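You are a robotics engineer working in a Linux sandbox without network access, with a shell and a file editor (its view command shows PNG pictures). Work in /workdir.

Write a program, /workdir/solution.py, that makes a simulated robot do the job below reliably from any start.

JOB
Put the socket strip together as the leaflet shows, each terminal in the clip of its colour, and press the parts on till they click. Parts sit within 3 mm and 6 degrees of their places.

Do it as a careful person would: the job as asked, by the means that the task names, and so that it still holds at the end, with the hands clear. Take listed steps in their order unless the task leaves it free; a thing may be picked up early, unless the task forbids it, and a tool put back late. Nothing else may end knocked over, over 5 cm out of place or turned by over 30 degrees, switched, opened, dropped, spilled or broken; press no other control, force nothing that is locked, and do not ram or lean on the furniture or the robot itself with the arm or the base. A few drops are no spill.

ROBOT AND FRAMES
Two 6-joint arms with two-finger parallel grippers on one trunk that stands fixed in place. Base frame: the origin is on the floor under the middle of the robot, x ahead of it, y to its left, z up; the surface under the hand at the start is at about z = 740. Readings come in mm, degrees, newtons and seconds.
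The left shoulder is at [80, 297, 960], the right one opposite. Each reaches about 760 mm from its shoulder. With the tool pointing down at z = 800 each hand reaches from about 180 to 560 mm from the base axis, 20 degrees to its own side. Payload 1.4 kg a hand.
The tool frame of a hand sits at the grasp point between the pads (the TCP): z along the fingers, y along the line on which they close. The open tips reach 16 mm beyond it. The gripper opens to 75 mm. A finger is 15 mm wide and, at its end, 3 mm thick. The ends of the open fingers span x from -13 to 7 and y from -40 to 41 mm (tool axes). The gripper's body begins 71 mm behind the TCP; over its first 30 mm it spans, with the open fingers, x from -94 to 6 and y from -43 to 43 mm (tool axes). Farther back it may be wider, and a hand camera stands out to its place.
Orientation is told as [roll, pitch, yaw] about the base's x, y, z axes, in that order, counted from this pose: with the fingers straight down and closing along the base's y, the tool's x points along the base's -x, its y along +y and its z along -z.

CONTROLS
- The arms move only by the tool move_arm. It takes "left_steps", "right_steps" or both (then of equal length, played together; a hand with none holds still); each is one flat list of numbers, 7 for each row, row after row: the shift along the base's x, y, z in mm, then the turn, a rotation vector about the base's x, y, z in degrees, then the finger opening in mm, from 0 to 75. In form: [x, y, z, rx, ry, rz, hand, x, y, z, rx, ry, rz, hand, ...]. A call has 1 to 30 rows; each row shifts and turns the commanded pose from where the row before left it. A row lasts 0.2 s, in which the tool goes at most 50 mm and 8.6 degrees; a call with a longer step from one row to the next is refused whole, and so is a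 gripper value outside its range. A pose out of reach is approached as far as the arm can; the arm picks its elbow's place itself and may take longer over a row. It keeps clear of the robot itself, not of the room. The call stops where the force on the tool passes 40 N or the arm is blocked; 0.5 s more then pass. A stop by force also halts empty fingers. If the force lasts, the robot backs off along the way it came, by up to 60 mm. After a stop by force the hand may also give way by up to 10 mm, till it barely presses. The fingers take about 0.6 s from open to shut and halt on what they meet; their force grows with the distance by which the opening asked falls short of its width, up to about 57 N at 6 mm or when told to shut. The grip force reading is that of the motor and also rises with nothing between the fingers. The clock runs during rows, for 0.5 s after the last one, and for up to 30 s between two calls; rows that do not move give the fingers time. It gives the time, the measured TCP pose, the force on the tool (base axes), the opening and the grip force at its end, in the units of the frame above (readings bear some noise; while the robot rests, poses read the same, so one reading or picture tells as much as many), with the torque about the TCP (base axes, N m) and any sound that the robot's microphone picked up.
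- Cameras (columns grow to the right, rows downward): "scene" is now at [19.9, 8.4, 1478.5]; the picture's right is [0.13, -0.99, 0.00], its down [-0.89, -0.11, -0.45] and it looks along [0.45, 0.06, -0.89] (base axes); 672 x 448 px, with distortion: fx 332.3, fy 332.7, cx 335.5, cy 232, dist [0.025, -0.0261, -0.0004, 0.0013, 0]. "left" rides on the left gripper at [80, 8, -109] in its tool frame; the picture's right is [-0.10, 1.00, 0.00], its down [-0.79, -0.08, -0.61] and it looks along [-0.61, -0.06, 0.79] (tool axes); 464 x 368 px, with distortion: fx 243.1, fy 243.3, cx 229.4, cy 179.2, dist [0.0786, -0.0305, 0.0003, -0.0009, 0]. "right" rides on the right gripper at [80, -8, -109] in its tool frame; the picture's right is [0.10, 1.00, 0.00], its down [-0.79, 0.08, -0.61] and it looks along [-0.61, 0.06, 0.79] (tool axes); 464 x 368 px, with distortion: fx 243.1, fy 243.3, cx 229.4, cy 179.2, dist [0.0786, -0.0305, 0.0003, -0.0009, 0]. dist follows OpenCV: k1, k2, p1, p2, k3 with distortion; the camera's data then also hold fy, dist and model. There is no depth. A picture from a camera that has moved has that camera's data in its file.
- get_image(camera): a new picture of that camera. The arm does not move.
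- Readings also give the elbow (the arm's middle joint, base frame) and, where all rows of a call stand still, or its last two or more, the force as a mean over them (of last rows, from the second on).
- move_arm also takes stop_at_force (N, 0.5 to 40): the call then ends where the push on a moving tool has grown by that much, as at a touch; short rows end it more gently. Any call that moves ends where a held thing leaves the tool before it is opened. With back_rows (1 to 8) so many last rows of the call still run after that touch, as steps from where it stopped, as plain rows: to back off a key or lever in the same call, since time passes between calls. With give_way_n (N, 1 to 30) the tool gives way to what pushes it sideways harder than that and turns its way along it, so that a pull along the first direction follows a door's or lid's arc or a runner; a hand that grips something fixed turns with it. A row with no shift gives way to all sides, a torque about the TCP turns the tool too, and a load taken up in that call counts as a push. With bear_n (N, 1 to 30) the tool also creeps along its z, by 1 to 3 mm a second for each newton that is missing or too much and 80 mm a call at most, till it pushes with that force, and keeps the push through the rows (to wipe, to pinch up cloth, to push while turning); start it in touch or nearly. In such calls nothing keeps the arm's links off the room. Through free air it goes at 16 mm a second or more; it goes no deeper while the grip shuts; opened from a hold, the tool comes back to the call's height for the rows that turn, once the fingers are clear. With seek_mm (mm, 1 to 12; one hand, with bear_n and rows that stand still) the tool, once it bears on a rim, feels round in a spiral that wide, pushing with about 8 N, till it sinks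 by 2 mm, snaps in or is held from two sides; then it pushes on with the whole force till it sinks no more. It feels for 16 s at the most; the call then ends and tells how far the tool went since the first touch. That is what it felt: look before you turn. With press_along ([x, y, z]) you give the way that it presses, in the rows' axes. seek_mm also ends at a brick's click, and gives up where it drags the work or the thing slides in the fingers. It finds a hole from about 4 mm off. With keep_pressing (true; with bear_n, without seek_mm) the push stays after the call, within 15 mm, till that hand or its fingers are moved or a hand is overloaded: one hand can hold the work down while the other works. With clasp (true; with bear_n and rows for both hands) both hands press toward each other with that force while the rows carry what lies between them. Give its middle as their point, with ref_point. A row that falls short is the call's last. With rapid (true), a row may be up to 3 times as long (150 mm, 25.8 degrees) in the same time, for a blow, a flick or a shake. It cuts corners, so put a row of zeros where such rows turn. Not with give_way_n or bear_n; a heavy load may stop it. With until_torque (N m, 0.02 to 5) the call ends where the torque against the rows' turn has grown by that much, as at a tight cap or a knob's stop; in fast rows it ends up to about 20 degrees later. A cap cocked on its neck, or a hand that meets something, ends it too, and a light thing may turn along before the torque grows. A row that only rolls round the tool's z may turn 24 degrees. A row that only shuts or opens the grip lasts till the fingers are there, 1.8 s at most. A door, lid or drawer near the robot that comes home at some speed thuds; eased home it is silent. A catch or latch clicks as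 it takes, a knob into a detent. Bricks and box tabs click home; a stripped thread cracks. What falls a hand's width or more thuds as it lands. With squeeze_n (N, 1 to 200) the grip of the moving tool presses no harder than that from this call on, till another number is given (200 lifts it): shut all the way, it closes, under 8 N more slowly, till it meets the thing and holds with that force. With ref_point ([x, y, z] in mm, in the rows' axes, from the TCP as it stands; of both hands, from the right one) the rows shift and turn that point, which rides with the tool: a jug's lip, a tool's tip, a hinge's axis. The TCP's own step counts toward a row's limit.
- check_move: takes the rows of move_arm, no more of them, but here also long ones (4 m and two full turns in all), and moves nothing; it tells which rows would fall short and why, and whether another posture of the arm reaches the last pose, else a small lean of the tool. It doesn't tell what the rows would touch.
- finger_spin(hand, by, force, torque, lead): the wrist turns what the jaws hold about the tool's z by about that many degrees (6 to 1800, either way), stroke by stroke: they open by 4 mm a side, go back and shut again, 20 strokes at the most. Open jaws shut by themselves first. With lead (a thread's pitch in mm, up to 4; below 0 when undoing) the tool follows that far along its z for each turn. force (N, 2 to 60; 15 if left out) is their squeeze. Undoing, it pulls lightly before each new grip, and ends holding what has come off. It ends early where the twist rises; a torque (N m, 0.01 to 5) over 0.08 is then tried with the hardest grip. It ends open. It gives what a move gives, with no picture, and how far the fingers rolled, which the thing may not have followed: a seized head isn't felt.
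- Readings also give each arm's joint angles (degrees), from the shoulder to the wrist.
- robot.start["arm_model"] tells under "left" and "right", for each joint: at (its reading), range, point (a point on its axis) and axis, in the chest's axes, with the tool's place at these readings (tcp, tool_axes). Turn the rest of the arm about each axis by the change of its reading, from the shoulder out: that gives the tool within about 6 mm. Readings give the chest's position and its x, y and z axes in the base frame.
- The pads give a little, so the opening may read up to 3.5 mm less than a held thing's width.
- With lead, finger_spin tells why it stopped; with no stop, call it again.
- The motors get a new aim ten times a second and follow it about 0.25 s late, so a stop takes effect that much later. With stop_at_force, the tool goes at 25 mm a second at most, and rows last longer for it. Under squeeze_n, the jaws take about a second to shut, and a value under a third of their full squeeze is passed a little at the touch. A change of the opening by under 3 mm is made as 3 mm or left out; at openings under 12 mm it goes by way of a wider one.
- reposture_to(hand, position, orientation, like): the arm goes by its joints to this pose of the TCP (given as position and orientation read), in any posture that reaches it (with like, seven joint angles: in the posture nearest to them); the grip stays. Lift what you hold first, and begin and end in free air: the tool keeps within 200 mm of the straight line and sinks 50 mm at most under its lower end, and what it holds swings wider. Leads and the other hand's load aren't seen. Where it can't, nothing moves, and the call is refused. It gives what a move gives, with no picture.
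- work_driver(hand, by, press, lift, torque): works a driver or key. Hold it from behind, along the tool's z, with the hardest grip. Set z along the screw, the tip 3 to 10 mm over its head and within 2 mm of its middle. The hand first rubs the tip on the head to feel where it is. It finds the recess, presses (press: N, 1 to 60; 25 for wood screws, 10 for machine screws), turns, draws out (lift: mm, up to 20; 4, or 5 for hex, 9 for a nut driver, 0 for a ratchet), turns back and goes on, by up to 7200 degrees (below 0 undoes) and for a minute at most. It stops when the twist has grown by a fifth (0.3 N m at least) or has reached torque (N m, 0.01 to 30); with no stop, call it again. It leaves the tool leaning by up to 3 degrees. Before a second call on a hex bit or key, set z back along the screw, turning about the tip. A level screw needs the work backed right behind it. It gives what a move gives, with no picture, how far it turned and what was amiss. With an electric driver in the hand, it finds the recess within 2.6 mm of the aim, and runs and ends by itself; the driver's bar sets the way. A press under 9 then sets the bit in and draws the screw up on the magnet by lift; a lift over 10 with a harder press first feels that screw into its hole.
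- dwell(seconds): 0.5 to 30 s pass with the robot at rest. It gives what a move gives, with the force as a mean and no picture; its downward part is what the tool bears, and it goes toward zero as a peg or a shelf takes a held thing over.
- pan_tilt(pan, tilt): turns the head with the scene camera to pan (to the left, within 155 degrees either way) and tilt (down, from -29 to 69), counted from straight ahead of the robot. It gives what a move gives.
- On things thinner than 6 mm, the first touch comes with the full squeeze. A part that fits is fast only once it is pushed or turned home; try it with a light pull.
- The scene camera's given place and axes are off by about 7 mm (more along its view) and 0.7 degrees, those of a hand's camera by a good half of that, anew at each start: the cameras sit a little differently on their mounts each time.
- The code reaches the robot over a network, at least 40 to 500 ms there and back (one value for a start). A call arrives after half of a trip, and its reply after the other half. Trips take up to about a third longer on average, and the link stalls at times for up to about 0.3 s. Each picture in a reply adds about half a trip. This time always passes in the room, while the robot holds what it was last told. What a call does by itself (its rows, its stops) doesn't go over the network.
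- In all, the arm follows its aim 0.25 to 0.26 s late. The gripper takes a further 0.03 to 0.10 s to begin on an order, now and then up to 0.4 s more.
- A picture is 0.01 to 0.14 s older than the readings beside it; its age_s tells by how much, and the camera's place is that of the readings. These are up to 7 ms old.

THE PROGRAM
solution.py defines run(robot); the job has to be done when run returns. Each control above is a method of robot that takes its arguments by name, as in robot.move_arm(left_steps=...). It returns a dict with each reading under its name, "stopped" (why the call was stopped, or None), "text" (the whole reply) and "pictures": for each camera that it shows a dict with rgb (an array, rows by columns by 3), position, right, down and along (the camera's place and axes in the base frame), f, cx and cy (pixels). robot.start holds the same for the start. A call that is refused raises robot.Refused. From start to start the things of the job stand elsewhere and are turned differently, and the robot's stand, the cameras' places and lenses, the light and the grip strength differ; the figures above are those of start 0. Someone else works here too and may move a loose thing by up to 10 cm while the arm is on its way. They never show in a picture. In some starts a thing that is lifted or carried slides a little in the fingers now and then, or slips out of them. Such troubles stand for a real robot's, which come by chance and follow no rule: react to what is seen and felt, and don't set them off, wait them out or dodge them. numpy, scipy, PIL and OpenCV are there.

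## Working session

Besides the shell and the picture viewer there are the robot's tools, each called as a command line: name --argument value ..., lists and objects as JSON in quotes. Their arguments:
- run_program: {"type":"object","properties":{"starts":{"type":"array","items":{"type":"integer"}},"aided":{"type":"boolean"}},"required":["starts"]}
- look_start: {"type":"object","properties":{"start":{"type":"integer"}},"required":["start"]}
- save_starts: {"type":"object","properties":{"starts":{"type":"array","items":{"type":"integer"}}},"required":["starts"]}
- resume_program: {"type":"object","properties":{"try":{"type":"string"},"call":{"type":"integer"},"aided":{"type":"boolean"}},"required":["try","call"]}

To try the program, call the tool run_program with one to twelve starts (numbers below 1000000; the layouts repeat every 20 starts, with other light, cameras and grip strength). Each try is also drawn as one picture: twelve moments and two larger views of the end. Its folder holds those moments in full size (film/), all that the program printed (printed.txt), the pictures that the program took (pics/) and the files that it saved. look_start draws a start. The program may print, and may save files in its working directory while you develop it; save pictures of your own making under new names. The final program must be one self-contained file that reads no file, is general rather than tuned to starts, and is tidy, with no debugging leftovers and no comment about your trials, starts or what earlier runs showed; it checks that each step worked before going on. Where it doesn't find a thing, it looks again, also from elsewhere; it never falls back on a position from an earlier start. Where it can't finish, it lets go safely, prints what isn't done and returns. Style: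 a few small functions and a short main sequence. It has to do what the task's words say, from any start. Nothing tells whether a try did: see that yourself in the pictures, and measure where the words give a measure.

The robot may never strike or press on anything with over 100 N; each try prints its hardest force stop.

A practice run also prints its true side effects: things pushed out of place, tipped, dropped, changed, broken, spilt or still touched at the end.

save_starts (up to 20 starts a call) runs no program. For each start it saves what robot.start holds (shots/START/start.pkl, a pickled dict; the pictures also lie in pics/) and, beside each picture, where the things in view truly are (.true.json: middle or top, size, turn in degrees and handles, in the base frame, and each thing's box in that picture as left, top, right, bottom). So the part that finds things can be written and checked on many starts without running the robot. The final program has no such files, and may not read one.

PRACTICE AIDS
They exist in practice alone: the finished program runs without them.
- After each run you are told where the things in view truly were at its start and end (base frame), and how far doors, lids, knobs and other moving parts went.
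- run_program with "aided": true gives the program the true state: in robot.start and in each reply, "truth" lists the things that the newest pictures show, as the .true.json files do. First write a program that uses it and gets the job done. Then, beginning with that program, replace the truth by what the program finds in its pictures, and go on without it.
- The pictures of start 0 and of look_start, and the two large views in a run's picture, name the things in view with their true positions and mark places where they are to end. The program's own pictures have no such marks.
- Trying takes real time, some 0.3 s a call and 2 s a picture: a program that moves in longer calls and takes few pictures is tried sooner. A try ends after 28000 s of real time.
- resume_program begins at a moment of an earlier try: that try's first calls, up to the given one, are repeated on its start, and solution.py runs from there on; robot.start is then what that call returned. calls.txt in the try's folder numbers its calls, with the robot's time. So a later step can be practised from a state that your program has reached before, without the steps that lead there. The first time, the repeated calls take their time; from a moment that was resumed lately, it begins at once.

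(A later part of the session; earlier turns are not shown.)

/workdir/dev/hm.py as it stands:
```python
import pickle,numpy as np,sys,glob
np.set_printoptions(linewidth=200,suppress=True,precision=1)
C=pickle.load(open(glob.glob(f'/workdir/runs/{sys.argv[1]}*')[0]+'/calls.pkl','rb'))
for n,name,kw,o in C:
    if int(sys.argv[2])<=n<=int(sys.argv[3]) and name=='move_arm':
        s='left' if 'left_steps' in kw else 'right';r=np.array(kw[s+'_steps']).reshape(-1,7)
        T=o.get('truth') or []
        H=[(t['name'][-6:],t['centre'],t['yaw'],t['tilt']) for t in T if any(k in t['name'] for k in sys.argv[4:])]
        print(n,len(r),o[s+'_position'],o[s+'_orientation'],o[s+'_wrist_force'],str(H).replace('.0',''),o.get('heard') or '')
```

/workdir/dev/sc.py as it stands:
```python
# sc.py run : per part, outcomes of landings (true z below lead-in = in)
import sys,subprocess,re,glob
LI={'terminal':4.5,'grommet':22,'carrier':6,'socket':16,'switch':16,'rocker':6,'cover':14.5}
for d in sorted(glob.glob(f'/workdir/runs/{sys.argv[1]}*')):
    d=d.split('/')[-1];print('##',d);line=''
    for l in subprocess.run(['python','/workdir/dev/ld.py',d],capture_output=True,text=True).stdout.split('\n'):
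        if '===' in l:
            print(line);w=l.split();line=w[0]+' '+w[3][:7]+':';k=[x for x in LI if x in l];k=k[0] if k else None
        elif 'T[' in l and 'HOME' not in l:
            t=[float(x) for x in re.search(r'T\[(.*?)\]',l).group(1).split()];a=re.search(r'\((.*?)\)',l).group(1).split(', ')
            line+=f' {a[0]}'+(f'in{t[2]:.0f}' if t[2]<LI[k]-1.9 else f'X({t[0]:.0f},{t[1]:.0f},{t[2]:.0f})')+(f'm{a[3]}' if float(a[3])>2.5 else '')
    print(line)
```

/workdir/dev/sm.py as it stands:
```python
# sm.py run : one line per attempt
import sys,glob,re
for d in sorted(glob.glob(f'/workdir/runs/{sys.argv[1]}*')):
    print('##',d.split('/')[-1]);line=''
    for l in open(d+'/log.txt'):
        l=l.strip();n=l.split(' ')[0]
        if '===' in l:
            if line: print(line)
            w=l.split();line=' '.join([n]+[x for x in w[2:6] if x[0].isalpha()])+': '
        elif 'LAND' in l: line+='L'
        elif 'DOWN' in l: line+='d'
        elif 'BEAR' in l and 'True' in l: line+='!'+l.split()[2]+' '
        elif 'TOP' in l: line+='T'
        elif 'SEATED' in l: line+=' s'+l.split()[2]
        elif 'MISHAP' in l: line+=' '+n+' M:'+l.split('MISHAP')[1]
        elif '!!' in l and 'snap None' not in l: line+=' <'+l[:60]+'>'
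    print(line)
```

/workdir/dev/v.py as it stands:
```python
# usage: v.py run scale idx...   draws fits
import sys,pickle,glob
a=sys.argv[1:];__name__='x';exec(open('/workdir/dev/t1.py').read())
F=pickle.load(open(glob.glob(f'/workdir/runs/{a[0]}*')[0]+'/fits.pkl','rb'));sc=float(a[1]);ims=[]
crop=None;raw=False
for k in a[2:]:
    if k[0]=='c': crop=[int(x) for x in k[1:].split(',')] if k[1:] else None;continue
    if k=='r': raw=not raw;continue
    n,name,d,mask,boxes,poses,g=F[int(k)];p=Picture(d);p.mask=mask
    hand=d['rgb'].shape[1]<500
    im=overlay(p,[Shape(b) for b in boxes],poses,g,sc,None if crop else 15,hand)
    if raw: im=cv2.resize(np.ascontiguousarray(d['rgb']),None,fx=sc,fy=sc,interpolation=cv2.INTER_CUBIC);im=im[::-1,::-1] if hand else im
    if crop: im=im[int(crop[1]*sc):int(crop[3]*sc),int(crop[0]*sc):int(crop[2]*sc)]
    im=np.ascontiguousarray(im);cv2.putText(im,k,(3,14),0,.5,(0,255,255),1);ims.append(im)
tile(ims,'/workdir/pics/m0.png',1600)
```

```bash
cd /workdir && python dev/sm.py 024; python dev/sc.py 024
```

```text
## 024_start1
[4] move housing left: 
[27] fit brown terminal left: LLLLLLLd!15  s0.72
[82] fit green terminal left: LLLLLLLd!15  s0.85
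[138] fit blue terminal left: LLLLd!15  s0.81
[179] fit grommet left: LLLLLLLLd s0.84
[241] fit grommet left: LLLLLLLLLLLd s0.86
[314] fit carrier left: LLLLdLdLdLdLd [410] M: carrier the housing is not where it was [420] M: carrier the housing is not in sight [422] M: carrier the housing is not in sight [424] M: carrier the housing is not in sight [426] M: carrier the housing is not in sight [428] M: carrier the housing is not in sight [430] M: hands the housing is not in sight [432] M: hands the housing is not in sight [434] M: hands the housing is not in sight [436] M: hands the housing is not in sight [438] M: hands the housing is not in sight [440] M: hands the housing is not in sight
## 024_start7
[4] move housing left: 
[27] fit brown terminal left: LLLLLLLd!15  s0.85
[82] fit green terminal left: LLLLd!15  s0.85
[125] fit blue terminal left: LLLLd!15  s0.80
[164] fit grommet left: LLLLLLLLd s0.84
[222] fit grommet left: LLLLLLLLLLLd s0.92
[295] fit carrier left: LLLLd!20  s0.76
[339] fit socket right: LLLLLLd!15  s0.96
[398] fit socket right: LLLLd!15  s0.96
[441] fit switch right: LLLLd!15 T s0.87
[486] fit rocker right: LLLLLLLLLLLLLd!15  s0.92
[570] fit rocker right: LLLLLLLLLLLLLL [654] M: rocker it does not go in
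[664] fit rocker right: LLLLLLLLLLLd!15  s0.90
[738] fit cover right: LLL [771] M: cover the housing is not where it was
[781] fit cover right: LLL [814] M: cover the housing is not where it was
[824] fit cover right: LLLLLLLLd!20  s0.97
## 024_start1

[4] housing:
[27] brown: 0X(-4,-1,5) 0X(-3,-1,5) 1in1m6.0 0X(-2,-3,5) 0X(-3,-3,5) 0X(-3,-2,5) 1in1m6.5
[82] green: 0X(-3,-2,5) 0X(-3,-2,5) 1in1m6.1 0X(-3,-2,5) 0X(-3,-2,5) 0X(-3,-2,5) 1in1m6.6
[138] blue: 0in1m2.6 0in1 1in1m4.9 0in1m3.1
[179] grommet: 0in13 0in14 1in13 0in13 0in12 0in13 1in13 0in12
[241] grommet: 0X(0,4,22) 0X(0,5,22) 1X(1,5,22) 0X(-0,2,22) 0X(-0,3,22) 0X(0,2,22) 1X(-0,1,22) 0X(2,1,24) 0X(-0,1,21) 0X(4,2,24) 1in16
[314] carrier: 0in1m2.7 0in1m3.0 1in1m5.8 0in1m3.1 0in1 0in1m2.8 1in1m4.5 0in1m2.8
## 024_start7

[4] housing:
[27] brown: 0X(-3,-3,5) 0X(-2,-2,5) 1in1m6.5 0X(-2,-1,5) 0X(-3,-1,5) 0X(-4,-3,5) 1in1m5.7
[82] green: 0X(-4,1,5) 0X(-3,0,5)m2.9 1X(-2,-1,5) 0in1
[125] blue: 0in1 0in1m3.4 1in1m3.4 0in1m3.6
[164] grommet: 0X(2,-1,24) 0X(2,0,24) 1X(-0,2,22) 0X(1,-1,24) 0in19 0in14 1X(-0,2,21) 0in13
[222] grommet: 0X(6,2,24) 0X(4,1,24) 1in17 0X(3,1,24) 0in19 0X(3,-0,24) 1in15 0X(-0,4,22) 0in20 0X(3,1,24) 1in16
[295] carrier: 0in4m2.7 0in1 1in1m6.0 0in1
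[339] socket: 0in3 0in3m4.2 1in9m7.3 0X(-14,4,16)m4.5 0X(-17,4,15)m9.7 0in4
[398] socket: 0in7 0in8 1in9m2.6 0in8
[441] switch: 0X(2,1,15) 0in6 1in10m3.1 0in7
[486] rocker: 0X(1,3,6) 0X(4,5,6)m3.0 1X(1,1,6) 0X(-1,2,6)m2.9 0X(-1,1,6)m2.6 0X(-1,1,6) 1X(-1,3,6) 0X(-1,1,6) 0X(0,3,6)m3.0 0X(0,3,6)m2.6 1X(-1,1,6) 0X(-1,2,6)m2.7 0X(-1,1,5)m3.1
[570] rocker: 0X(0,3,6) 0X(-1,4,6) 1in1 0X(-1,3,6) 0X(-1,2,6) 0X(-1,2,6) 1in1 0X(0,2,6) 0X(0,1,6) 0X(0,4,6) 1X(-1,1,5) 0X(0,2,6) 0X(1,1,5) 0X(-1,3,6)
[664] rocker: 0X(3,3,6) 0X(4,2,6) 1in1 0X(4,-0,6) 0X(4,-0,6)m3.1 0X(3,1,6) 1X(0,-0,5) 0X(3,-1,6) 0X(2,2,6) 0X(3,-0,6) 1in1
[738] cover: 0X(1,1,14) 0X(-1,0,16) 1X(1,2,17)m4.5
[781] cover: 0X(-1,1,14) 0X(-1,1,13) 1X(0,2,17)
[824] cover: 0in9 0in11m2.6 1X(1,2,16) 0X(1,1,16) 0in10 0in9 1X(1,1,17)m5.1 0in12
```

```bash
cd /workdir && sed -n '/=== fit carrier/,/^\[412\]/p' runs/024_start1/log.txt | grep -v " fit [0-9]\|BEAR 1\|BEAR 20" | cut -c1-130 | awk 'NR<5||NR>7' | head -32; python dev/hm.py 024_start1 345 362 housing carrier grommet| cut -c1-230; python dev/hm.py 024_start1 400 412 housing carrier | cut -c1-200; n=$(grep "^\[35[0-9]\] *fit" runs/024_start1/log.txt | awk '{print $3}' | tail -1); python dev/v.py 024_start1 1.6 c0,0,464,368 r $n
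```

```text
[314] === fit carrier left 4.51 [ -0. -15. -78.] [  0.   -15.   -90.81]
[320] grasp err [-3.51  3.65 -3.46 -0.47 -0.04  0.67]
[322] grasp err [-1.31  2.68  0.59 -0.3  -0.21  0.43]
[324] grasp err [ 0.18  2.52  3.27 -0.09 -0.46  0.3 ]
[342] LAND carrier (1, -1, -1, 5.8) [ 0.15  0.09  0.23 -0.53 -0.09  0.17] [-3.2, 2.2, 1.6]
[347] LAND carrier (0, 1, 1, 3.1) [-1.81 -0.29  1.79  0.43 -0.43 -0.04] [4.1, -3.4, -0.2]
[348] DOWN [-1.86 -0.55  0.42  0.41 -0.42 -0.06] [-1.7, -0.7, 4.7]
[352] BEAR 25 [-0.4, -0.2, 25.2] False
[355] HOME [-1.14 -0.12  0.68  0.07 -0.32 -0.1 ]
[360] LAND carrier (0, 1, 1, 1.9) [-2.1   0.2   2.24  0.44 -0.54  0.13] [2.7, -3.1, -1.2]
[361] DOWN [-2.25 -0.35  0.89  0.34 -0.44  0.1 ] [-1.6, -0.3, 4.1]
[365] BEAR 25 [1.3, -1.3, 25.6] False
[368] HOME [-1.46  0.19  1.12  0.08 -0.44  0.06]
[373] LAND carrier (0, 1, 1, 2.8) [-1.45 -0.07  2.31  0.62 -0.41  0.17] [4.2, -3.3, 0.5]
[374] DOWN [-1.79 -0.58  1.63  0.54 -0.35  0.11] [-1.1, -0.6, 4.5]
[378] BEAR 25 [0.6, -0.1, 25.5] False
[381] HOME [-0.4  -0.13  1.48  0.16 -0.7   0.15]
[386] LAND carrier (1, -1, -1, 4.5) [ 0.49  0.12  1.68 -0.07 -0.07  0.02] [-3.6, 3.4, 2.8]
[387] DOWN [ 0.63  0.35  1.39 -0.06 -0.08  0.02] [-0.5, 1.7, 5.1]
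[391] BEAR 25 [-0.2, 0.7, 25.6] False
[394] HOME [ 0.59 -0.04  1.15 -0.13 -0.28  0.15]
[399] LAND carrier (0, 1, 1, 2.8) [-1.34  0.27  2.19  0.33 -0.44  0.14] [2.4, -3.1, 1.6]
[400] DOWN [-1.61 -0.18  1.01  0.33 -0.44  0.14] [-1.8, -0.5, 5.4]
[404] BEAR 25 [0.6, 0.3, 25.4] False
[407] HOME [-0.86  0.23  1.35  0.14 -0.44  0.2 ]
[410] MISHAP carrier the housing is not where it was
[420] survey housing 0.33 [626.59  94.21 740.  ] -180.00
[420] survey cover 0.88 [527.58 -92.9  744.  ] -84.00
[420] survey rocker 0.97 [ 352.98 -155.13  744.  ] -90.00
[420] survey rocker 0.97 [343.12 -73.86 744.  ] -75.00
[420] survey switch 0.91 [ 428.11 -106.4   744.  ] -90.00
[420] survey socket 0.75 [420.25 -23.97 744.  ] -75.00
346 23 [335.3, 131.3, 799.6] [2.0, -17.0, -88.3] [4.1, -3.4, -0.2] [('ousing', [339, 135, 759], -90, 1), ('rommet', [339, 228, 766], -90, 1), ('rommet', [339, 42, 766], -90, 1), (' frame', [339, 136, 781], -90, 1)] 
348 4 [335.1, 131.3, 798.2] [2.0, -17.0, -88.4] [-1.7, -0.7, 4.7] [('ousing', [339, 136, 759], -90, 1), ('rommet', [339, 229, 766], -90, 1), ('rommet', [339, 42, 766], -90, 1), (' frame', [339, 136, 781], -90, 1)] 
349 5 [333.6, 131.0, 797.1] [1.7, -16.9, -88.4] [-0.5, -0.6, 11.6] [('ousing', [339, 136, 759], -90, 1), ('rommet', [339, 229, 766], -90, 1), ('rommet', [339, 42, 766], -90, 1), (' frame', [339, 136, 781], -90, 1)] 
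350 5 [333.2, 131.1, 795.9] [1.6, -16.9, -88.3] [1.4, -0.2, 16.1] [('ousing', [339, 136, 759], -90, 0), ('rommet', [339, 229, 766], -90, 0), ('rommet', [339, 42, 766], -90, 0), (' frame', [339, 136, 780], -90, 1)] 
351 5 [332.1, 131.7, 794.7] [1.3, -16.8, -88.3] [0.8, -0.8, 21.5] [('ousing', [339, 136, 759], -90, 0), ('rommet', [339, 229, 766], -90, 0), ('rommet', [339, 42, 766], -90, 0), (' frame', [338, 136, 780], -90, 1)] 
352 5 [329.8, 133.2, 792.9] [0.7, -16.5, -88.1] [-0.4, -0.2, 25.2] [('ousing', [338, 136, 759], -90, 0), ('rommet', [338, 229, 766], -90, 0), ('rommet', [338, 42, 766], -90, 0), (' frame', [338, 136, 780], -90, 1)] 
353 2 [329.8, 133.2, 792.9] [0.6, -16.5, -88.1] [0.1, -1.0, 26.3] [('ousing', [338, 136, 759], -90, 0), ('rommet', [338, 229, 766], -90, 0), ('rommet', [338, 42, 766], -90, 0), (' frame', [338, 136, 780], -90, 1)] 
354 5 [334.3, 131.4, 798.2] [1.4, -17.0, -88.2] [-0.3, -0.1, 4.5] [('ousing', [338, 136, 759], -90, 0), ('rommet', [338, 229, 766], -90, 0), ('rommet', [338, 42, 766], -90, 0), (' frame', [338, 136, 781], -90, 1)] 
356 5 [335.8, 130.2, 808.9] [1.6, -17.2, -88.2] [0.8, -0.5, -3.1] [('ousing', [338, 136, 759], -90, 0), ('rommet', [339, 229, 766], -90, 0), ('rommet', [338, 42, 766], -90, 0), (' frame', [339, 136, 790], -90, 1)] 
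357 5 [332.3, 134.4, 816.7] [-2.2, -15.3, -87.1] [-4.3, 1.6, 0.2] [('ousing', [338, 136, 759], -90, 0), ('rommet', [339, 229, 766], -90, 0), ('rommet', [338, 42, 766], -90, 0), (' frame', [335, 139, 800], -90, 3)] 
359 23 [336.8, 129.8, 799.5] [1.9, -17.2, -88.0] [2.7, -3.1, -1.2] [('ousing', [340, 134, 759], -90, 1), ('rommet', [340, 227, 766], -90, 1), ('rommet', [340, 41, 766], -90, 1), (' frame', [340, 134, 781], -90, 1)] 
361 4 [336.3, 129.9, 798.1] [1.8, -17.1, -88.0] [-1.6, -0.3, 4.1] [('ousing', [340, 134, 759], -90, 1), ('rommet', [340, 227, 766], -90, 1), ('rommet', [340, 41, 766], -90, 1), (' frame', [340, 134, 781], -90, 1)] 
362 5 [335.1, 129.8, 796.7] [1.5, -17.1, -87.9] [-0.9, 0.0, 11.6] [('ousing', [340, 134, 759], -90, 1), ('rommet', [340, 227, 766], -90, 1), ('rommet', [340, 41, 766], -90, 1), (' frame', [340, 135, 781], -90, 1)] 
400 4 [336.7, 128.0, 798.0] [1.7, -16.9, -87.7] [-1.8, -0.5, 5.4] [('ousing', [340, 132, 759], -90, 0), (' frame', [340, 133, 781], -90, 1)] 
401 5 [335.5, 127.8, 796.7] [1.3, -16.9, -87.7] [-0.8, -0.2, 10.4] [('ousing', [340, 132, 759], -90, 0), (' frame', [340, 133, 780], -90, 1)] 
402 5 [335.0, 127.6, 795.8] [1.2, -16.9, -87.7] [0.6, -1.3, 15.7] [('ousing', [340, 133, 759], -90, 0), (' frame', [340, 133, 780], -90, 1)] 
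403 5 [334.1, 127.6, 794.7] [1.0, -16.8, -87.7] [0.4, -0.5, 21.9] [('ousing', [340, 133, 759], -90, 0), (' frame', [340, 133, 780], -90, 1)] 
404 5 [331.7, 129.3, 792.8] [0.5, -16.5, -87.5] [0.6, 0.3, 25.4] [('ousing', [340, 133, 759], -90, 0), (' frame', [340, 133, 780], -90, 0)] 
405 2 [331.6, 129.3, 792.8] [0.5, -16.5, -87.5] [0.8, 0.1, 25.2] [('ousing', [340, 133, 759], -90, 0), (' frame', [340, 133, 780], -90, 0)] 
406 5 [335.9, 127.2, 798.0] [1.2, -17.0, -87.6] [1.3, -0.2, 5.1] [('ousing', [339, 133, 759], -90, 0), (' frame', [340, 133, 780], -90, 0)] 
408 5 [333.6, 128.4, 803.6] [0.7, -16.6, -87.5] [-1.1, -0.6, -4.9] [('ousing', [337, 134, 763], -90, 0), (' frame', [337, 134, 785], -90, 0)] 
409 5 [333.4, 131.1, 813.8] [-2.1, -15.1, -86.8] [-4.7, 1.4, -1.7] [('ousing', [335, 137, 775], -90, 3), (' frame', [336, 136, 797], -90, 3)] 
411 4 [332.7, 131.7, 822.4] [-2.7, -14.9, -86.6] [0.2, -0.9, -4.5] [('ousing', [333, 137, 783], -90, 4), (' frame', [335, 137, 804], -90, 4)] 
412 13 [511.8, 483.5, 824.8] [1.5, -14.5, -77.7] [-8.3, -4.2, -1.6] [('ousing', [513, 476, 787], -80, 0), (' frame', [513, 477, 808], -80, 0)] 
```

View /workdir/pics/m0.png

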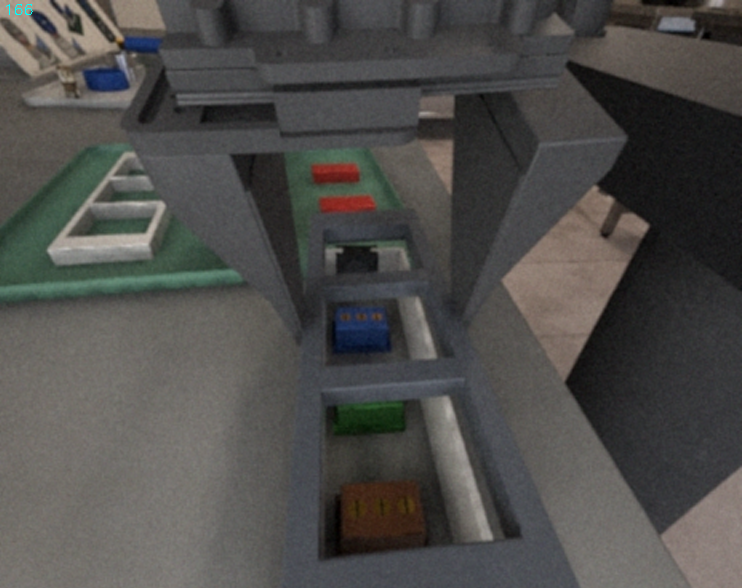

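```bash
cd /workdir; ls; ls dev src; wc -l src/*; cat src/a_geometry.py src/b_shapes.py
```

```text
dev
pics
runs
shots
solution.py
src
start0
dev:
base.py
build.sh
calls.py
d2.py
d3.py
d4.py
d5.py
d6.py
d7.py
dbg.py
dims.py
f2.py
fric.py
hm.py
holes.py
j2.py
jl.py
lay.py
ld.py
lg.sh
lib.py
mont.py
p3.py
plan.py
reach.py
refit.py
rk.py
sc.py
sm.py
sub.py
t1.py
tr.py
v.py
vis.py
x1.py
x2.py
x3.py
x4.py
x5.py
x6.py
x7.py

src:
a_geometry.py
b_shapes.py
c_vision.py
d_find.py
e_arm.py
f_look.py
g_work.py
h_main.py
   88 src/a_geometry.py
   99 src/b_shapes.py
  207 src/c_vision.py
   79 src/d_find.py
  165 src/e_arm.py
   93 src/f_look.py
  157 src/g_work.py
  171 src/h_main.py
 1059 total
"""Assembles the socket strip.

Every part is a model of boxes that is fitted to the edges in the pictures. The
fits also correct the arms' readings, so each grasp and each insertion is aimed by sight.
Lengths are in mm, angles in degrees, poses are 4 x 4 matrices.
"""
import itertools

import cv2
import numpy as np
from numpy.linalg import inv, norm
from scipy.signal import fftconvolve
from scipy.spatial.transform import Rotation


class Mishap(Exception):
    """A step did not work; the robot looks again and starts that step anew."""


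class Turned(Mishap):
    """A part lies at another angle than the plan took for granted."""


# ---------------------------------------------------------------- poses

DOWN = np.diag([-1.0, 1.0, -1.0, 1.0])


def pose(vector):
    """The pose of a shift followed by a rotation vector."""
    T = np.eye(4)
    T[:3, :3] = cv2.Rodrigues(np.radians(np.array(vector[3:], float)))[0]
    T[:3, 3] = vector[:3]
    return T


def flat(x=0, y=0, z=0, yaw=0):
    return pose([x, y, z, 0, 0, yaw])


def raised(T, height):
    return flat(z=height) @ T


def at_height(T, height):
    return raised(T, height - T[2, 3])


def hand_pose(place, lean):
    """The tool at a place, its fingers leaning forward along the place's x."""
    return place @ pose([0, 0, 0, 0, -lean, 0]) @ DOWN


def turn_of(T):
    return Rotation.from_matrix(T[:3, :3]).as_rotvec(degrees=True)


def yaw_of(T):
    return np.degrees(np.arctan2(-T[0, 1], T[1, 1]))


def wrap(angle, period=360):
    return (angle + period / 2) % period - period / 2


def step(start, end):
    """The shift and the turn, in the base's axes, that lead from one pose to another."""
    return np.r_[end[:3, 3] - start[:3, 3], turn_of(end @ inv(start))]


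def apply(T, points):
    return points @ T[:3, :3].T + T[:3, 3]


def unit(vectors):
    return vectors / (norm(vectors, axis=-1, keepdims=True) + 1e-9)


def pose_from_angles(position, angles):
    T = flat(*position)
    T[:3, :3] = Rotation.from_euler('xyz', angles, degrees=True).as_matrix()
    return T @ DOWN


def angles_of(T):
    return Rotation.from_matrix((T @ DOWN)[:3, :3]).as_euler('xyz', degrees=True)


# ---------------------------------------------------------------- the parts' shapes
# A shape's x runs along the strip, and its origin is the middle of its underside.

WHITE, BLACK, GREY, SHADED = (240, 237, 230), (35, 35, 38), (110, 112, 128), (110, 106, 100)
RED, ORANGE = (190, 45, 40), (240, 140, 50)
BROWN, GREEN, BLUE = (130, 75, 45), (75, 135, 50), (60, 95, 175)
TABLE, TRAY = (110, 108, 105), (78, 110, 92)
CLIPS = {BROWN: -50, GREEN: 0, BLUE: 50}
TABLE_TOP, TRAY_FLOOR = 740, 744


class Shape:
    """Coloured boxes, with points along their edges."""

    def __init__(self, boxes):
        self.boxes = np.array(boxes, np.float32).reshape(-1, 3, 3)
        points, along = [], []
        for (low, high, _), axis, u, v in itertools.product(self.boxes, range(3), (0, 1), (0, 1)):
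            count = max(1, int(round((high - low)[axis] ** 0.8 / 1.3)))
            for t in (np.arange(count) + 0.5) / count:
                points.append(low + np.roll([t, u, v], axis) * (high - low))
                along.append(np.eye(3)[axis])
        self.points, self.along = np.array(points), np.array(along)
        self.size = self.boxes[:, 1].max(0) - self.boxes[:, 0].min(0)


def box(x, y, length, width, bottom, top, colour):
    return [[(x - length / 2, y - width / 2, bottom), (x + length / 2, y + width / 2, top), colour]]


def pair(x, y, *rest):
    return box(x, y, *rest) + box(-x, -y, *rest)


def housing_boxes():
    boxes = box(0, 0, 184, 53, 0, 3, SHADED) + pair(0, 28, 190, 3, 0, 38, WHITE) + pair(93.5, 0, 3, 18, 0, 16, WHITE)
    boxes += pair(93.5, 17.75, 3, 17.5, 0, 38, WHITE) + pair(93.5, -17.75, 3, 17.5, 0, 38, WHITE)
    for colour, x in CLIPS.items():
        dim = 0.7 * np.array(colour)
        boxes += box(x, 0, 18.8, 28.8, 0, 3.3, dim)
        for side in (-1, 1):
            boxes += box(x, side * 15.35, 22.6, 1.9, 3, 8.5, dim) + box(x + side * 10.35, 0, 1.9, 28.8, 3, 8.5, dim)
    return boxes


def ladder(window, bottom, top, colour):
    """A frame with three square windows."""
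    rail, end = 29.5 - window / 2, 41 - window / 2
    return (pair(0, 29.5 - rail / 2, 190, rail, bottom, top, colour)
            + pair(27, 0, 54 - window, window, bottom, top, colour)
            + pair(95 - end / 2, 0, end, window, bottom, top, colour))


class Kind:
    """A kind of thing: its shape, how it is held and where it goes."""

    def __init__(self, name, boxes, hold, seats=(), height=0, lead_in=0, tilt=(3, 3), push=20, turn=0, bar=0):
        self.name, self.shape = name, Shape(boxes)
        self.hold, self.turn, self.bar = hold, turn, bar    # the pads' height, their turn, a frame's crossbar
        self.seats = [flat(x, 0, height) for x in seats]
        self.lead_in = lead_in        # how far above its seat it lands when it misses
        self.tilt = np.array(tilt)    # its slant along and across the strip as it lands; below 0 if it goes over a peg
        self.push = push              # the most newtons that it is pressed with while it is held


HOUSING = Kind('housing', housing_boxes(), 28)
TERMINALS = [Kind(name + ' terminal', box(0, 0, 18, 28, 0, 16.3, colour), 13.5, [CLIPS[colour]], 4, 4.5, (5, 3))
             for name, colour in (('brown', BROWN), ('green', GREEN), ('blue', BLUE))]
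GROMMET = Kind('grommet', box(0, 0, 4, 17.2, 3, 24, BLACK) + pair(4, 0, 4, 26, 1.8, 24, BLACK),
               18, [-93.5, 93.5], 14, 22, (0, 9), push=10, turn=90)
CARRIER = Kind('carrier', ladder(44, 6, 14, GREY) + pair(0, 24.6, 168, 3, 0, 6, GREY),
               15, [0], 32, 6, (1, 3), push=25, bar=10)
SOCKET = Kind('socket', box(0, 0, 43.2, 43.2, 0, 16, BLACK) + box(0, 0, 48, 48, 16, 30, WHITE), 25, [-54, 54], 30, 16)
SWITCH = Kind('switch', box(0, 0, 43.2, 43.2, 0, 16, BLACK) + box(0, 0, 48, 48, 16, 21, BLACK)
              + pair(12, 0, 8, 20, 21, 27, ORANGE), 23, [0], 30, 16, push=10)
ROCKER = Kind('rocker', box(0, 0, 22.2, 46.5, 0.35, 11.55, RED), 10, [-12, 12], 51, 6, (-6, -4))
COVER = Kind('cover', ladder(49, 0, 12, WHITE), 10, [0], 46, 17, (-1.5, -3), push=25, bar=5)
LEAFLET = TERMINALS + [GROMMET, CARRIER, SOCKET, SWITCH, ROCKER, COVER]

PIN_HOLES = np.array([[(x, y, 17.7) for x in (-10.5, -9.5, -8.5, 8.5, 9.5, 10.5)] for y in (-1, 0, 1)])

# The housing as it looks once the carrier shades its inside.
CLOSED = Shape(box(0, 0, 190, 59, 0, 38, WHITE) + pair(93.5, 0, 12, 26, 14, 38, BLACK)
               + ladder(44, 38, 46, GREY) + box(0, 0, 153, 45, 38, 45.5, BLACK))


class Thing:
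    def __init__(self, kind, place=None):
        self.kind, self.shape, self.pose = kind, kind.shape, place

    def ground(self):
        return TRAY if self.pose[2, 3] > TABLE_TOP + 2 else TABLE

    def add(self, kind, seat):
        boxes = kind.shape.boxes.copy()
        boxes[:, :2] += seat[:3, 3]
        self.shape = CLOSED if kind is CARRIER else Shape(np.vstack([self.shape.boxes, boxes]))
```

```bash
cd /workdir; cat src/c_vision.py src/d_find.py
```

```text
# ---------------------------------------------------------------- fitting shapes to pictures

FITS = 0.55    # the share of a shape's edges that a picture has to show


class Picture:
    def __init__(self, data):
        self.data = data
        self.rgb = data['rgb'].astype(np.float32)
        steps = np.diff(cv2.blur(self.rgb, (1, 5)), axis=1)
        self.grain = 0.5 + 2.5 * np.median(abs(steps.mean(2)))
        self.mask = np.zeros(self.rgb.shape[:2], np.uint8)
        self.pose = flat(*data['position'])
        axes = np.array([data['right'], data['down'], data['along']]).T
        self.pose[:3, :3] = Rotation.from_matrix(axes).as_matrix()

    def project(self, points):
        """The pixels of points that are given in the camera's frame."""
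        k1, k2, p1, p2, k3 = self.data['dist']
        depth = np.maximum(points[..., 2], 1)
        x, y = points[..., 0] / depth, points[..., 1] / depth
        r = np.minimum(x * x + y * y, 2.5)
        gain = 1 + r * (k1 + r * (k2 + r * k3))
        u = x * gain + 2 * p1 * x * y + p2 * (r + 2 * x * x)
        v = y * gain + 2 * p2 * x * y + p1 * (r + 2 * y * y)
        return np.stack([self.data['cx'] + self.data['f'] * u, self.data['cy'] + self.data['fy'] * v], -1)

    def shows(self, pixels):
        column, row = pixels.round().astype(int).T
        height, width = self.mask.shape
        inside = (column > 3) & (column < width - 4) & (row > 3) & (row < height - 4)
        inside[inside] = self.mask[row[inside], column[inside]] == 0
        return inside

    def normals(self, points, along):
        """Which way is across each edge in the picture, and how long a millimetre of it looks."""
        tangent = self.project(points + along) - self.project(points)
        return unit(tangent[:, ::-1] * [-1, 1]), norm(tangent, axis=1)


def sample(image, pixels, how=cv2.INTER_LINEAR):
    return cv2.remap(image, pixels.astype(np.float32), None, how, borderMode=cv2.BORDER_REPLICATE)


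def cast(rays, shapes, poses, ground):
    """Depth, colour and face (0 to 2, or 3 for the ground) that rays from the camera meet."""
    depth, colour, face = np.full(len(rays), 9.0), np.tile(ground, (len(rays), 1)) * 1.0, np.full(len(rays), 3)
    for shape, T in zip(shapes, poses):
        slope = (1 / (rays @ T[:3, :3] + 1e-7)).T.astype(np.float32)
        ends = (shape.boxes[:, :2] - inv(T)[:3, 3].astype(np.float32))[..., None] * slope
        enter, leave = np.minimum(ends[:, 0], ends[:, 1]), np.maximum(ends[:, 0], ends[:, 1]).min(1)
        reach = enter.max(1)
        reach[(reach > leave) | (reach < 0)] = 9
        hit = np.flatnonzero(reach.min(0) < depth)
        nearest = reach.argmin(0)[hit]
        depth[hit], colour[hit] = reach[nearest, hit], shape.boxes[nearest, 2]
        face[hit] = enter[nearest, :, hit].argmax(1)
    return depth, colour, face


def contrast(colours, faces):
    """The change of colour across edges that holds in any light; zero where there is none."""
    least, most = np.array([0.25, 0.25, 0.8, 0.6])[faces], np.array([0.85, 0.85, 1.3, 1.3])[faces]
    level, hue = norm(colours, axis=2), unit(colours)
    brighter = np.maximum(level * least - (level * most)[::-1], 0)
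    change = (hue[0] - hue[1]) * (level * (least + most) / 2).mean(0)[:, None]
    change += (brighter[0] - brighter[1])[:, None] * unit(hue.sum(0))
    return unit(change) * (norm(change, axis=1) > 12)[:, None]


def shape_edges(picture, shapes, poses, ground):
    """The edge points in sight: their numbers, normals, changes of colour and weights."""
    points = np.vstack([apply(T, shape.points) for shape, T in zip(shapes, poses)])
    along = np.vstack([shape.along @ T[:3, :3].T for shape, T in zip(shapes, poses)])
    index = np.flatnonzero(picture.shows(picture.project(points)) & (points[:, 2] > 0.6 * norm(points, axis=1)))
    points, along = points[index], along[index]
    aside = 0.3 * unit(np.cross(points, along))
    depths, colours, faces = map(np.array, zip(*(cast(points + s * aside, shapes, poses, ground) for s in (1, -1))))
    gap = (depths - 1) * norm(points, axis=1)
    real = (colours[0] != colours[1]).any(1) | (faces[0] != faces[1]) | (abs(gap[0] - gap[1]) > 3)
    keep = real & (gap.min(0) > -1.5)
    normal, length = picture.normals(points, along)
    return index[keep], normal[keep], contrast(colours, faces)[keep], np.minimum(length, 1)[keep]


def find_edges(picture, pixels, normal, change, reach):
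    """How far along its normal each edge lies from its pixel, and how clear it is."""
    offsets = np.arange(-reach - 1, reach + 1.1, 0.5)
    line = pixels[:, None] + normal[:, None] * offsets[:, None]
    tangent = (normal[:, ::-1] * [1, -1])[:, None]
    profile = sum(sample(picture.rgb, line + k * tangent, cv2.INTER_CUBIC) for k in range(-2, 3)) / 5
    slope, known = profile[:, 2:] - profile[:, :-2], change.any(1)
    strength = np.where(known[:, None], (slope * change[:, None]).sum(2), norm(slope, axis=2) * (reach <= 2))
    before, at, after, offsets = strength[:, :-2], strength[:, 1:-1], strength[:, 2:], offsets[2:-2]
    merit = at * (at >= before) * (at > after) * np.exp(-(offsets / reach) ** 2)
    best = np.arange(len(merit)), merit.argmax(1)
    fraction = 0.25 * (before - after)[best] / np.minimum((before - 2 * at + after)[best], -1e-3)
    grain = picture.grain * np.where(known, np.hypot(change.sum(1) / 1.8, 0.3), 1)
    clarity = np.clip((at[best] / grain - 0.8) / 4, 0, 1) * (merit[best] > 0) * np.where(known, 1, 0.3)
    return offsets[best[1]] + np.clip(fraction, -0.5, 0.5), clarity


def linearise(picture, points_at, x, index):
    """The pixels of some edge points, and how they move with each unknown."""
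    pixels = picture.project(points_at(x)[index])
    moved = [picture.project(points_at(x + 0.01 * e)[index]) for e in np.eye(len(x))]
    return pixels, (np.stack(moved, -1) - pixels[..., None]) / 0.01


def rough_search(picture, points_at, edges_at, cov):
    """Tries many values of the unknowns, ever closer round the best ones."""
    random, root = np.random.default_rng(0), np.linalg.cholesky(cov)
    best = np.zeros((1, len(cov)))
    for count, spread, width in ((3000, 1, 3), (1000, 0.4, 2.5), (700, 0.2, 2), (700, 0.08, 1.2)):
        index, normal, change, _ = edges_at(best[0])
        use = random.permutation(np.flatnonzero(change.any(1)))[:150]
        if len(use) < 5:
            break
        pixels, slopes = linearise(picture, points_at, best[0], index[use])
        trials = best[np.arange(count) % len(best)] + spread * random.normal(size=(count, len(cov))) @ root.T
        pixels = pixels + np.tensordot(trials - best[0], slopes, (1, 2))
        image = cv2.GaussianBlur(picture.rgb, (0, 0), width / 2.5)
        across = sample(image, pixels + width * normal[use]) - sample(image, pixels - width * normal[use])
        merit = np.tanh(np.einsum('tpc,pc->tp', across, change[use]) / 40).mean(1)
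        merit -= 0.002 * (np.linalg.solve(root, trials.T) ** 2).sum(0)
        best = trials[np.argsort(-merit)[:int(12 * spread) + 1]]
    return best[0]


def align(picture, points_at, edges_at, cov, rough=True):
    """Fits unknowns of mean zero and covariance cov, so that points_at(x) lies on the picture's edges.

    Returns the unknowns, their new covariance, and for each edge point the weight
    with which it was expected and with which it was found.
    """
    x = rough_search(picture, points_at, edges_at, cov) if rough else np.zeros(len(cov))
    prior = information = inv(cov)
    expected, found = np.zeros((2, len(points_at(x))))
    for reach in (5, 3, 2, 1.5):
        index, normal, change, weight = edges_at(x)
        if len(index) < 5:
            return x, cov, expected, found
        pixels, slopes = linearise(picture, points_at, x, index)
        offset, clarity = find_edges(picture, pixels, normal, change, reach)
        slopes, move = np.einsum('pk,pkx->px', normal, slopes), np.zeros(len(x))
        for _ in range(5):
            trust = weight * clarity / (1 + ((offset - slopes @ move) * 3 / reach) ** 2)
            information = prior + slopes.T @ (slopes * trust[:, None])
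            move = np.linalg.solve(information, slopes.T @ (trust * offset) - prior @ x)
        x = x + move
    expected[index] = weight * change.any(1)
    found[index] = expected[index] * (clarity > 0.2) * (abs(offset - slopes @ move) < 0.8)
    return x, inv(information), expected, found


def fit_shapes(picture, shapes, poses_at, cov, ground, rough=True):
    """Fits shapes whose poses in the camera's frame are poses_at(x); also tells how well each fits."""
    def points_at(x):
        return np.vstack([apply(T, shape.points) for shape, T in zip(shapes, poses_at(x))])

    def edges_at(x):
        return shape_edges(picture, shapes, poses_at(x), ground)

    x, cov, expected, found = align(picture, points_at, edges_at, cov, rough)
    starts = np.cumsum([0] + [len(shape.points) for shape in shapes[:-1]])
    return x, cov, np.add.reduceat(found, starts), np.add.reduceat(expected, starts)


# Corners of a finger in the tool's frame, with y counted outward from its pad.
FINGER = np.array([[6.3, 2.5, 14], [7.5, 6.5, -14.2], [7.55, 18.3, -42.9],
                   [6.3, 0, 14], [-7.7, 0, 14], [-37.6, 0.7, -25.1], [7.5, 0, -52], [7.5, 28, -52], [-60, 10, -52]])


def finger_corners(side, opening):
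    return (FINGER + [0, opening / 2, 0]) * [1, side, 1]


def mask_gripper(picture, mount, opening):
    picture.mask[270:] = 1
    for side in (-1, 1):
        outline = picture.project(apply(inv(mount), finger_corners(side, opening)))
        cv2.fillConvexPoly(picture.mask, cv2.convexHull(outline.round().astype(np.int32)), 1)
    picture.mask = cv2.dilate(picture.mask, np.ones((7, 7), np.uint8))


def fit_mount(picture, mount, opening):
    """The camera's true pose in the tool's frame, from the outline of the open fingers."""
    points, along, outward = [], [], []
    for side, (a, b, count, out) in itertools.product((-1, 1), ((0, 1, 10, 1), (1, 2, 16, 1), (3, 4, 6, -1),
                                                                (4, 5, 14, -1), (3, 0, 3, 0))):
        corners = finger_corners(side, opening)
        points += list(np.linspace(corners[a], corners[b], count + 2)[1:-1])
        along += [unit(corners[b] - corners[a])] * count
        outward += [(0, side * out, out == 0)] * count

    def points_at(x, shift=0):
        return apply(inv(mount @ pose(x)), np.array(points) + shift)

    def edges_at(x):
        normal, _ = picture.normals(points_at(x), points_at(x, along) - points_at(x))
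        way = np.sign(((picture.project(points_at(x, outward)) - picture.project(points_at(x))) * normal).sum(1))
        return np.arange(len(way)), normal * way[:, None], unit(np.ones((len(way), 3))), np.full(len(way), 4.0)

    x, _, expected, found = align(picture, points_at, edges_at, np.diag([4, 4, 6, 0.3, 0.3, 0.3]) ** 2)
    return mount @ pose(x), found.sum() / expected.sum()


# ---------------------------------------------------------------- finding things by their looks

CELL = 2.5


def grid(middle, half):
    """Points on the table round a middle."""
    x, y = (m + CELL * np.arange(-(h // CELL), h // CELL + 1) for m, h in zip(middle, half))
    return np.stack(np.meshgrid(x, y, [TABLE_TOP], indexing='ij'), -1)[:, :, 0]


def tones(rgb):
    """Colours on a scale on which brightness counts less than hue."""
    logs = np.log(np.maximum(rgb, 0) + 25, dtype=np.float32)
    return logs - 0.8 * logs.mean(-1, keepdims=True)


class TopView:
    """A picture laid out flat on the table."""

    def __init__(self, picture, camera, middle, half):
        self.eye, self.points = camera[:3, 3], grid(middle, half)
        seen = apply(inv(camera), self.points)
        pixels = picture.project(seen)
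        self.shown = picture.shows(pixels.reshape(-1, 2)).reshape(pixels.shape[:2]) & (seen[..., 2] > 0)
        self.rgb = sample(picture.rgb, pixels)
        self.blur = 0.3 + (self.eye[2] - TABLE_TOP) / picture.data['f'] / CELL

    def render(self, shape, place, ground):
        """The cells round a shape at a place, and their colours."""
        corners = apply(place, shape.points) - self.eye
        corners = self.eye[:2] + corners[:, :2] * (TABLE_TOP - self.eye[2]) / corners[:, 2:]
        points = grid((corners.min(0) + corners.max(0)) / 2, np.ptp(corners, axis=0) / 2 + 10)
        _, colour, face = cast(points.reshape(-1, 3) - self.eye, [shape], [flat(*-self.eye) @ place], ground)
        colour, face = colour.reshape(points.shape), face.reshape(points.shape[:2])
        shadow = cv2.GaussianBlur((face < 3) * 1.0, (0, 0), 8 / CELL)
        colour *= np.choose(face, (0.5, 0.5, 1, 1 - 0.7 * shadow))[..., None]
        grey = colour.mean(2, keepdims=True).repeat(3, 2)
        hue = cv2.GaussianBlur(colour - grey, (0, 0), 1.6 * self.blur)
        return points, cv2.GaussianBlur(grey, (0, 0), self.blur) + hue

    def search(self, shape, ground, yaws, allowed):
        """The best likeness of a shape among the allowed cells, and the pose that has it."""
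        window = np.ix_(*(grown(allowed, shape.size.max() / 2 + 20).any(axis) for axis in (1, 0)))
        image = tones(np.where(self.shown[..., None], self.rgb, np.median(self.rgb[allowed], 0))[window])
        image, cells, allowed = image - image.mean((0, 1)), self.points[window], allowed[window]
        shrink, best = 1 - shape.size[2] / (self.eye[2] - TABLE_TOP), (0, None)
        for yaw in yaws:
            place = flat(*cells[allowed].mean(0)[:2], TRAY_FLOOR if ground == TRAY else TABLE_TOP, yaw)
            points, rgb = self.render(shape, place, ground)
            template, size = tones(rgb) - tones(rgb).mean((0, 1)), rgb.shape[1::-1]
            shared = fftconvolve(image, template[::-1, ::-1], 'same', (0, 1)).sum(2) / np.prod(size)
            seen, wanted = (cv2.blur(image ** 2, size) - cv2.blur(image, size) ** 2).sum(2), template.var((0, 1)).sum()
            likeness = allowed * 2 * shared / (seen + wanted)
            if likeness.max() > best[0]:
                shift = cells.reshape(-1, 3)[likeness.argmax()] - points.mean((0, 1))
                best = likeness.max(), flat(*shift * shrink) @ place
        return best

    def trays(self):
        """The cells of the two green trays."""
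        red, green, blue = np.moveaxis(cv2.GaussianBlur(self.rgb, (0, 0), 1) + 10, -1, 0)
        mask = ((green > 1.2 * red) & (green > 1.05 * blue) & self.shown).astype(np.uint8)
        outlines = cv2.findContours(mask, cv2.RETR_EXTERNAL, cv2.CHAIN_APPROX_SIMPLE)[0]
        return [self.inside(outline) for outline in sorted(outlines, key=cv2.contourArea)[-2:]]

    def under(self, thing, margin):
        return (abs(apply(inv(thing.pose), self.points)[..., :2]) < thing.shape.size[:2] / 2 + margin).all(2)

    def inside(self, outline):
        return cv2.fillConvexPoly(np.zeros(self.shown.shape, np.uint8), cv2.convexHull(outline), 1) > 0


def grown(mask, x, y=None):
    """The cells within so many mm of a mask."""
    size = 2 * int(x / CELL) + 1, 2 * int((y or x) / CELL) + 1
    return cv2.dilate(mask.astype(np.uint8), np.ones(size, np.uint8)) > 0
```

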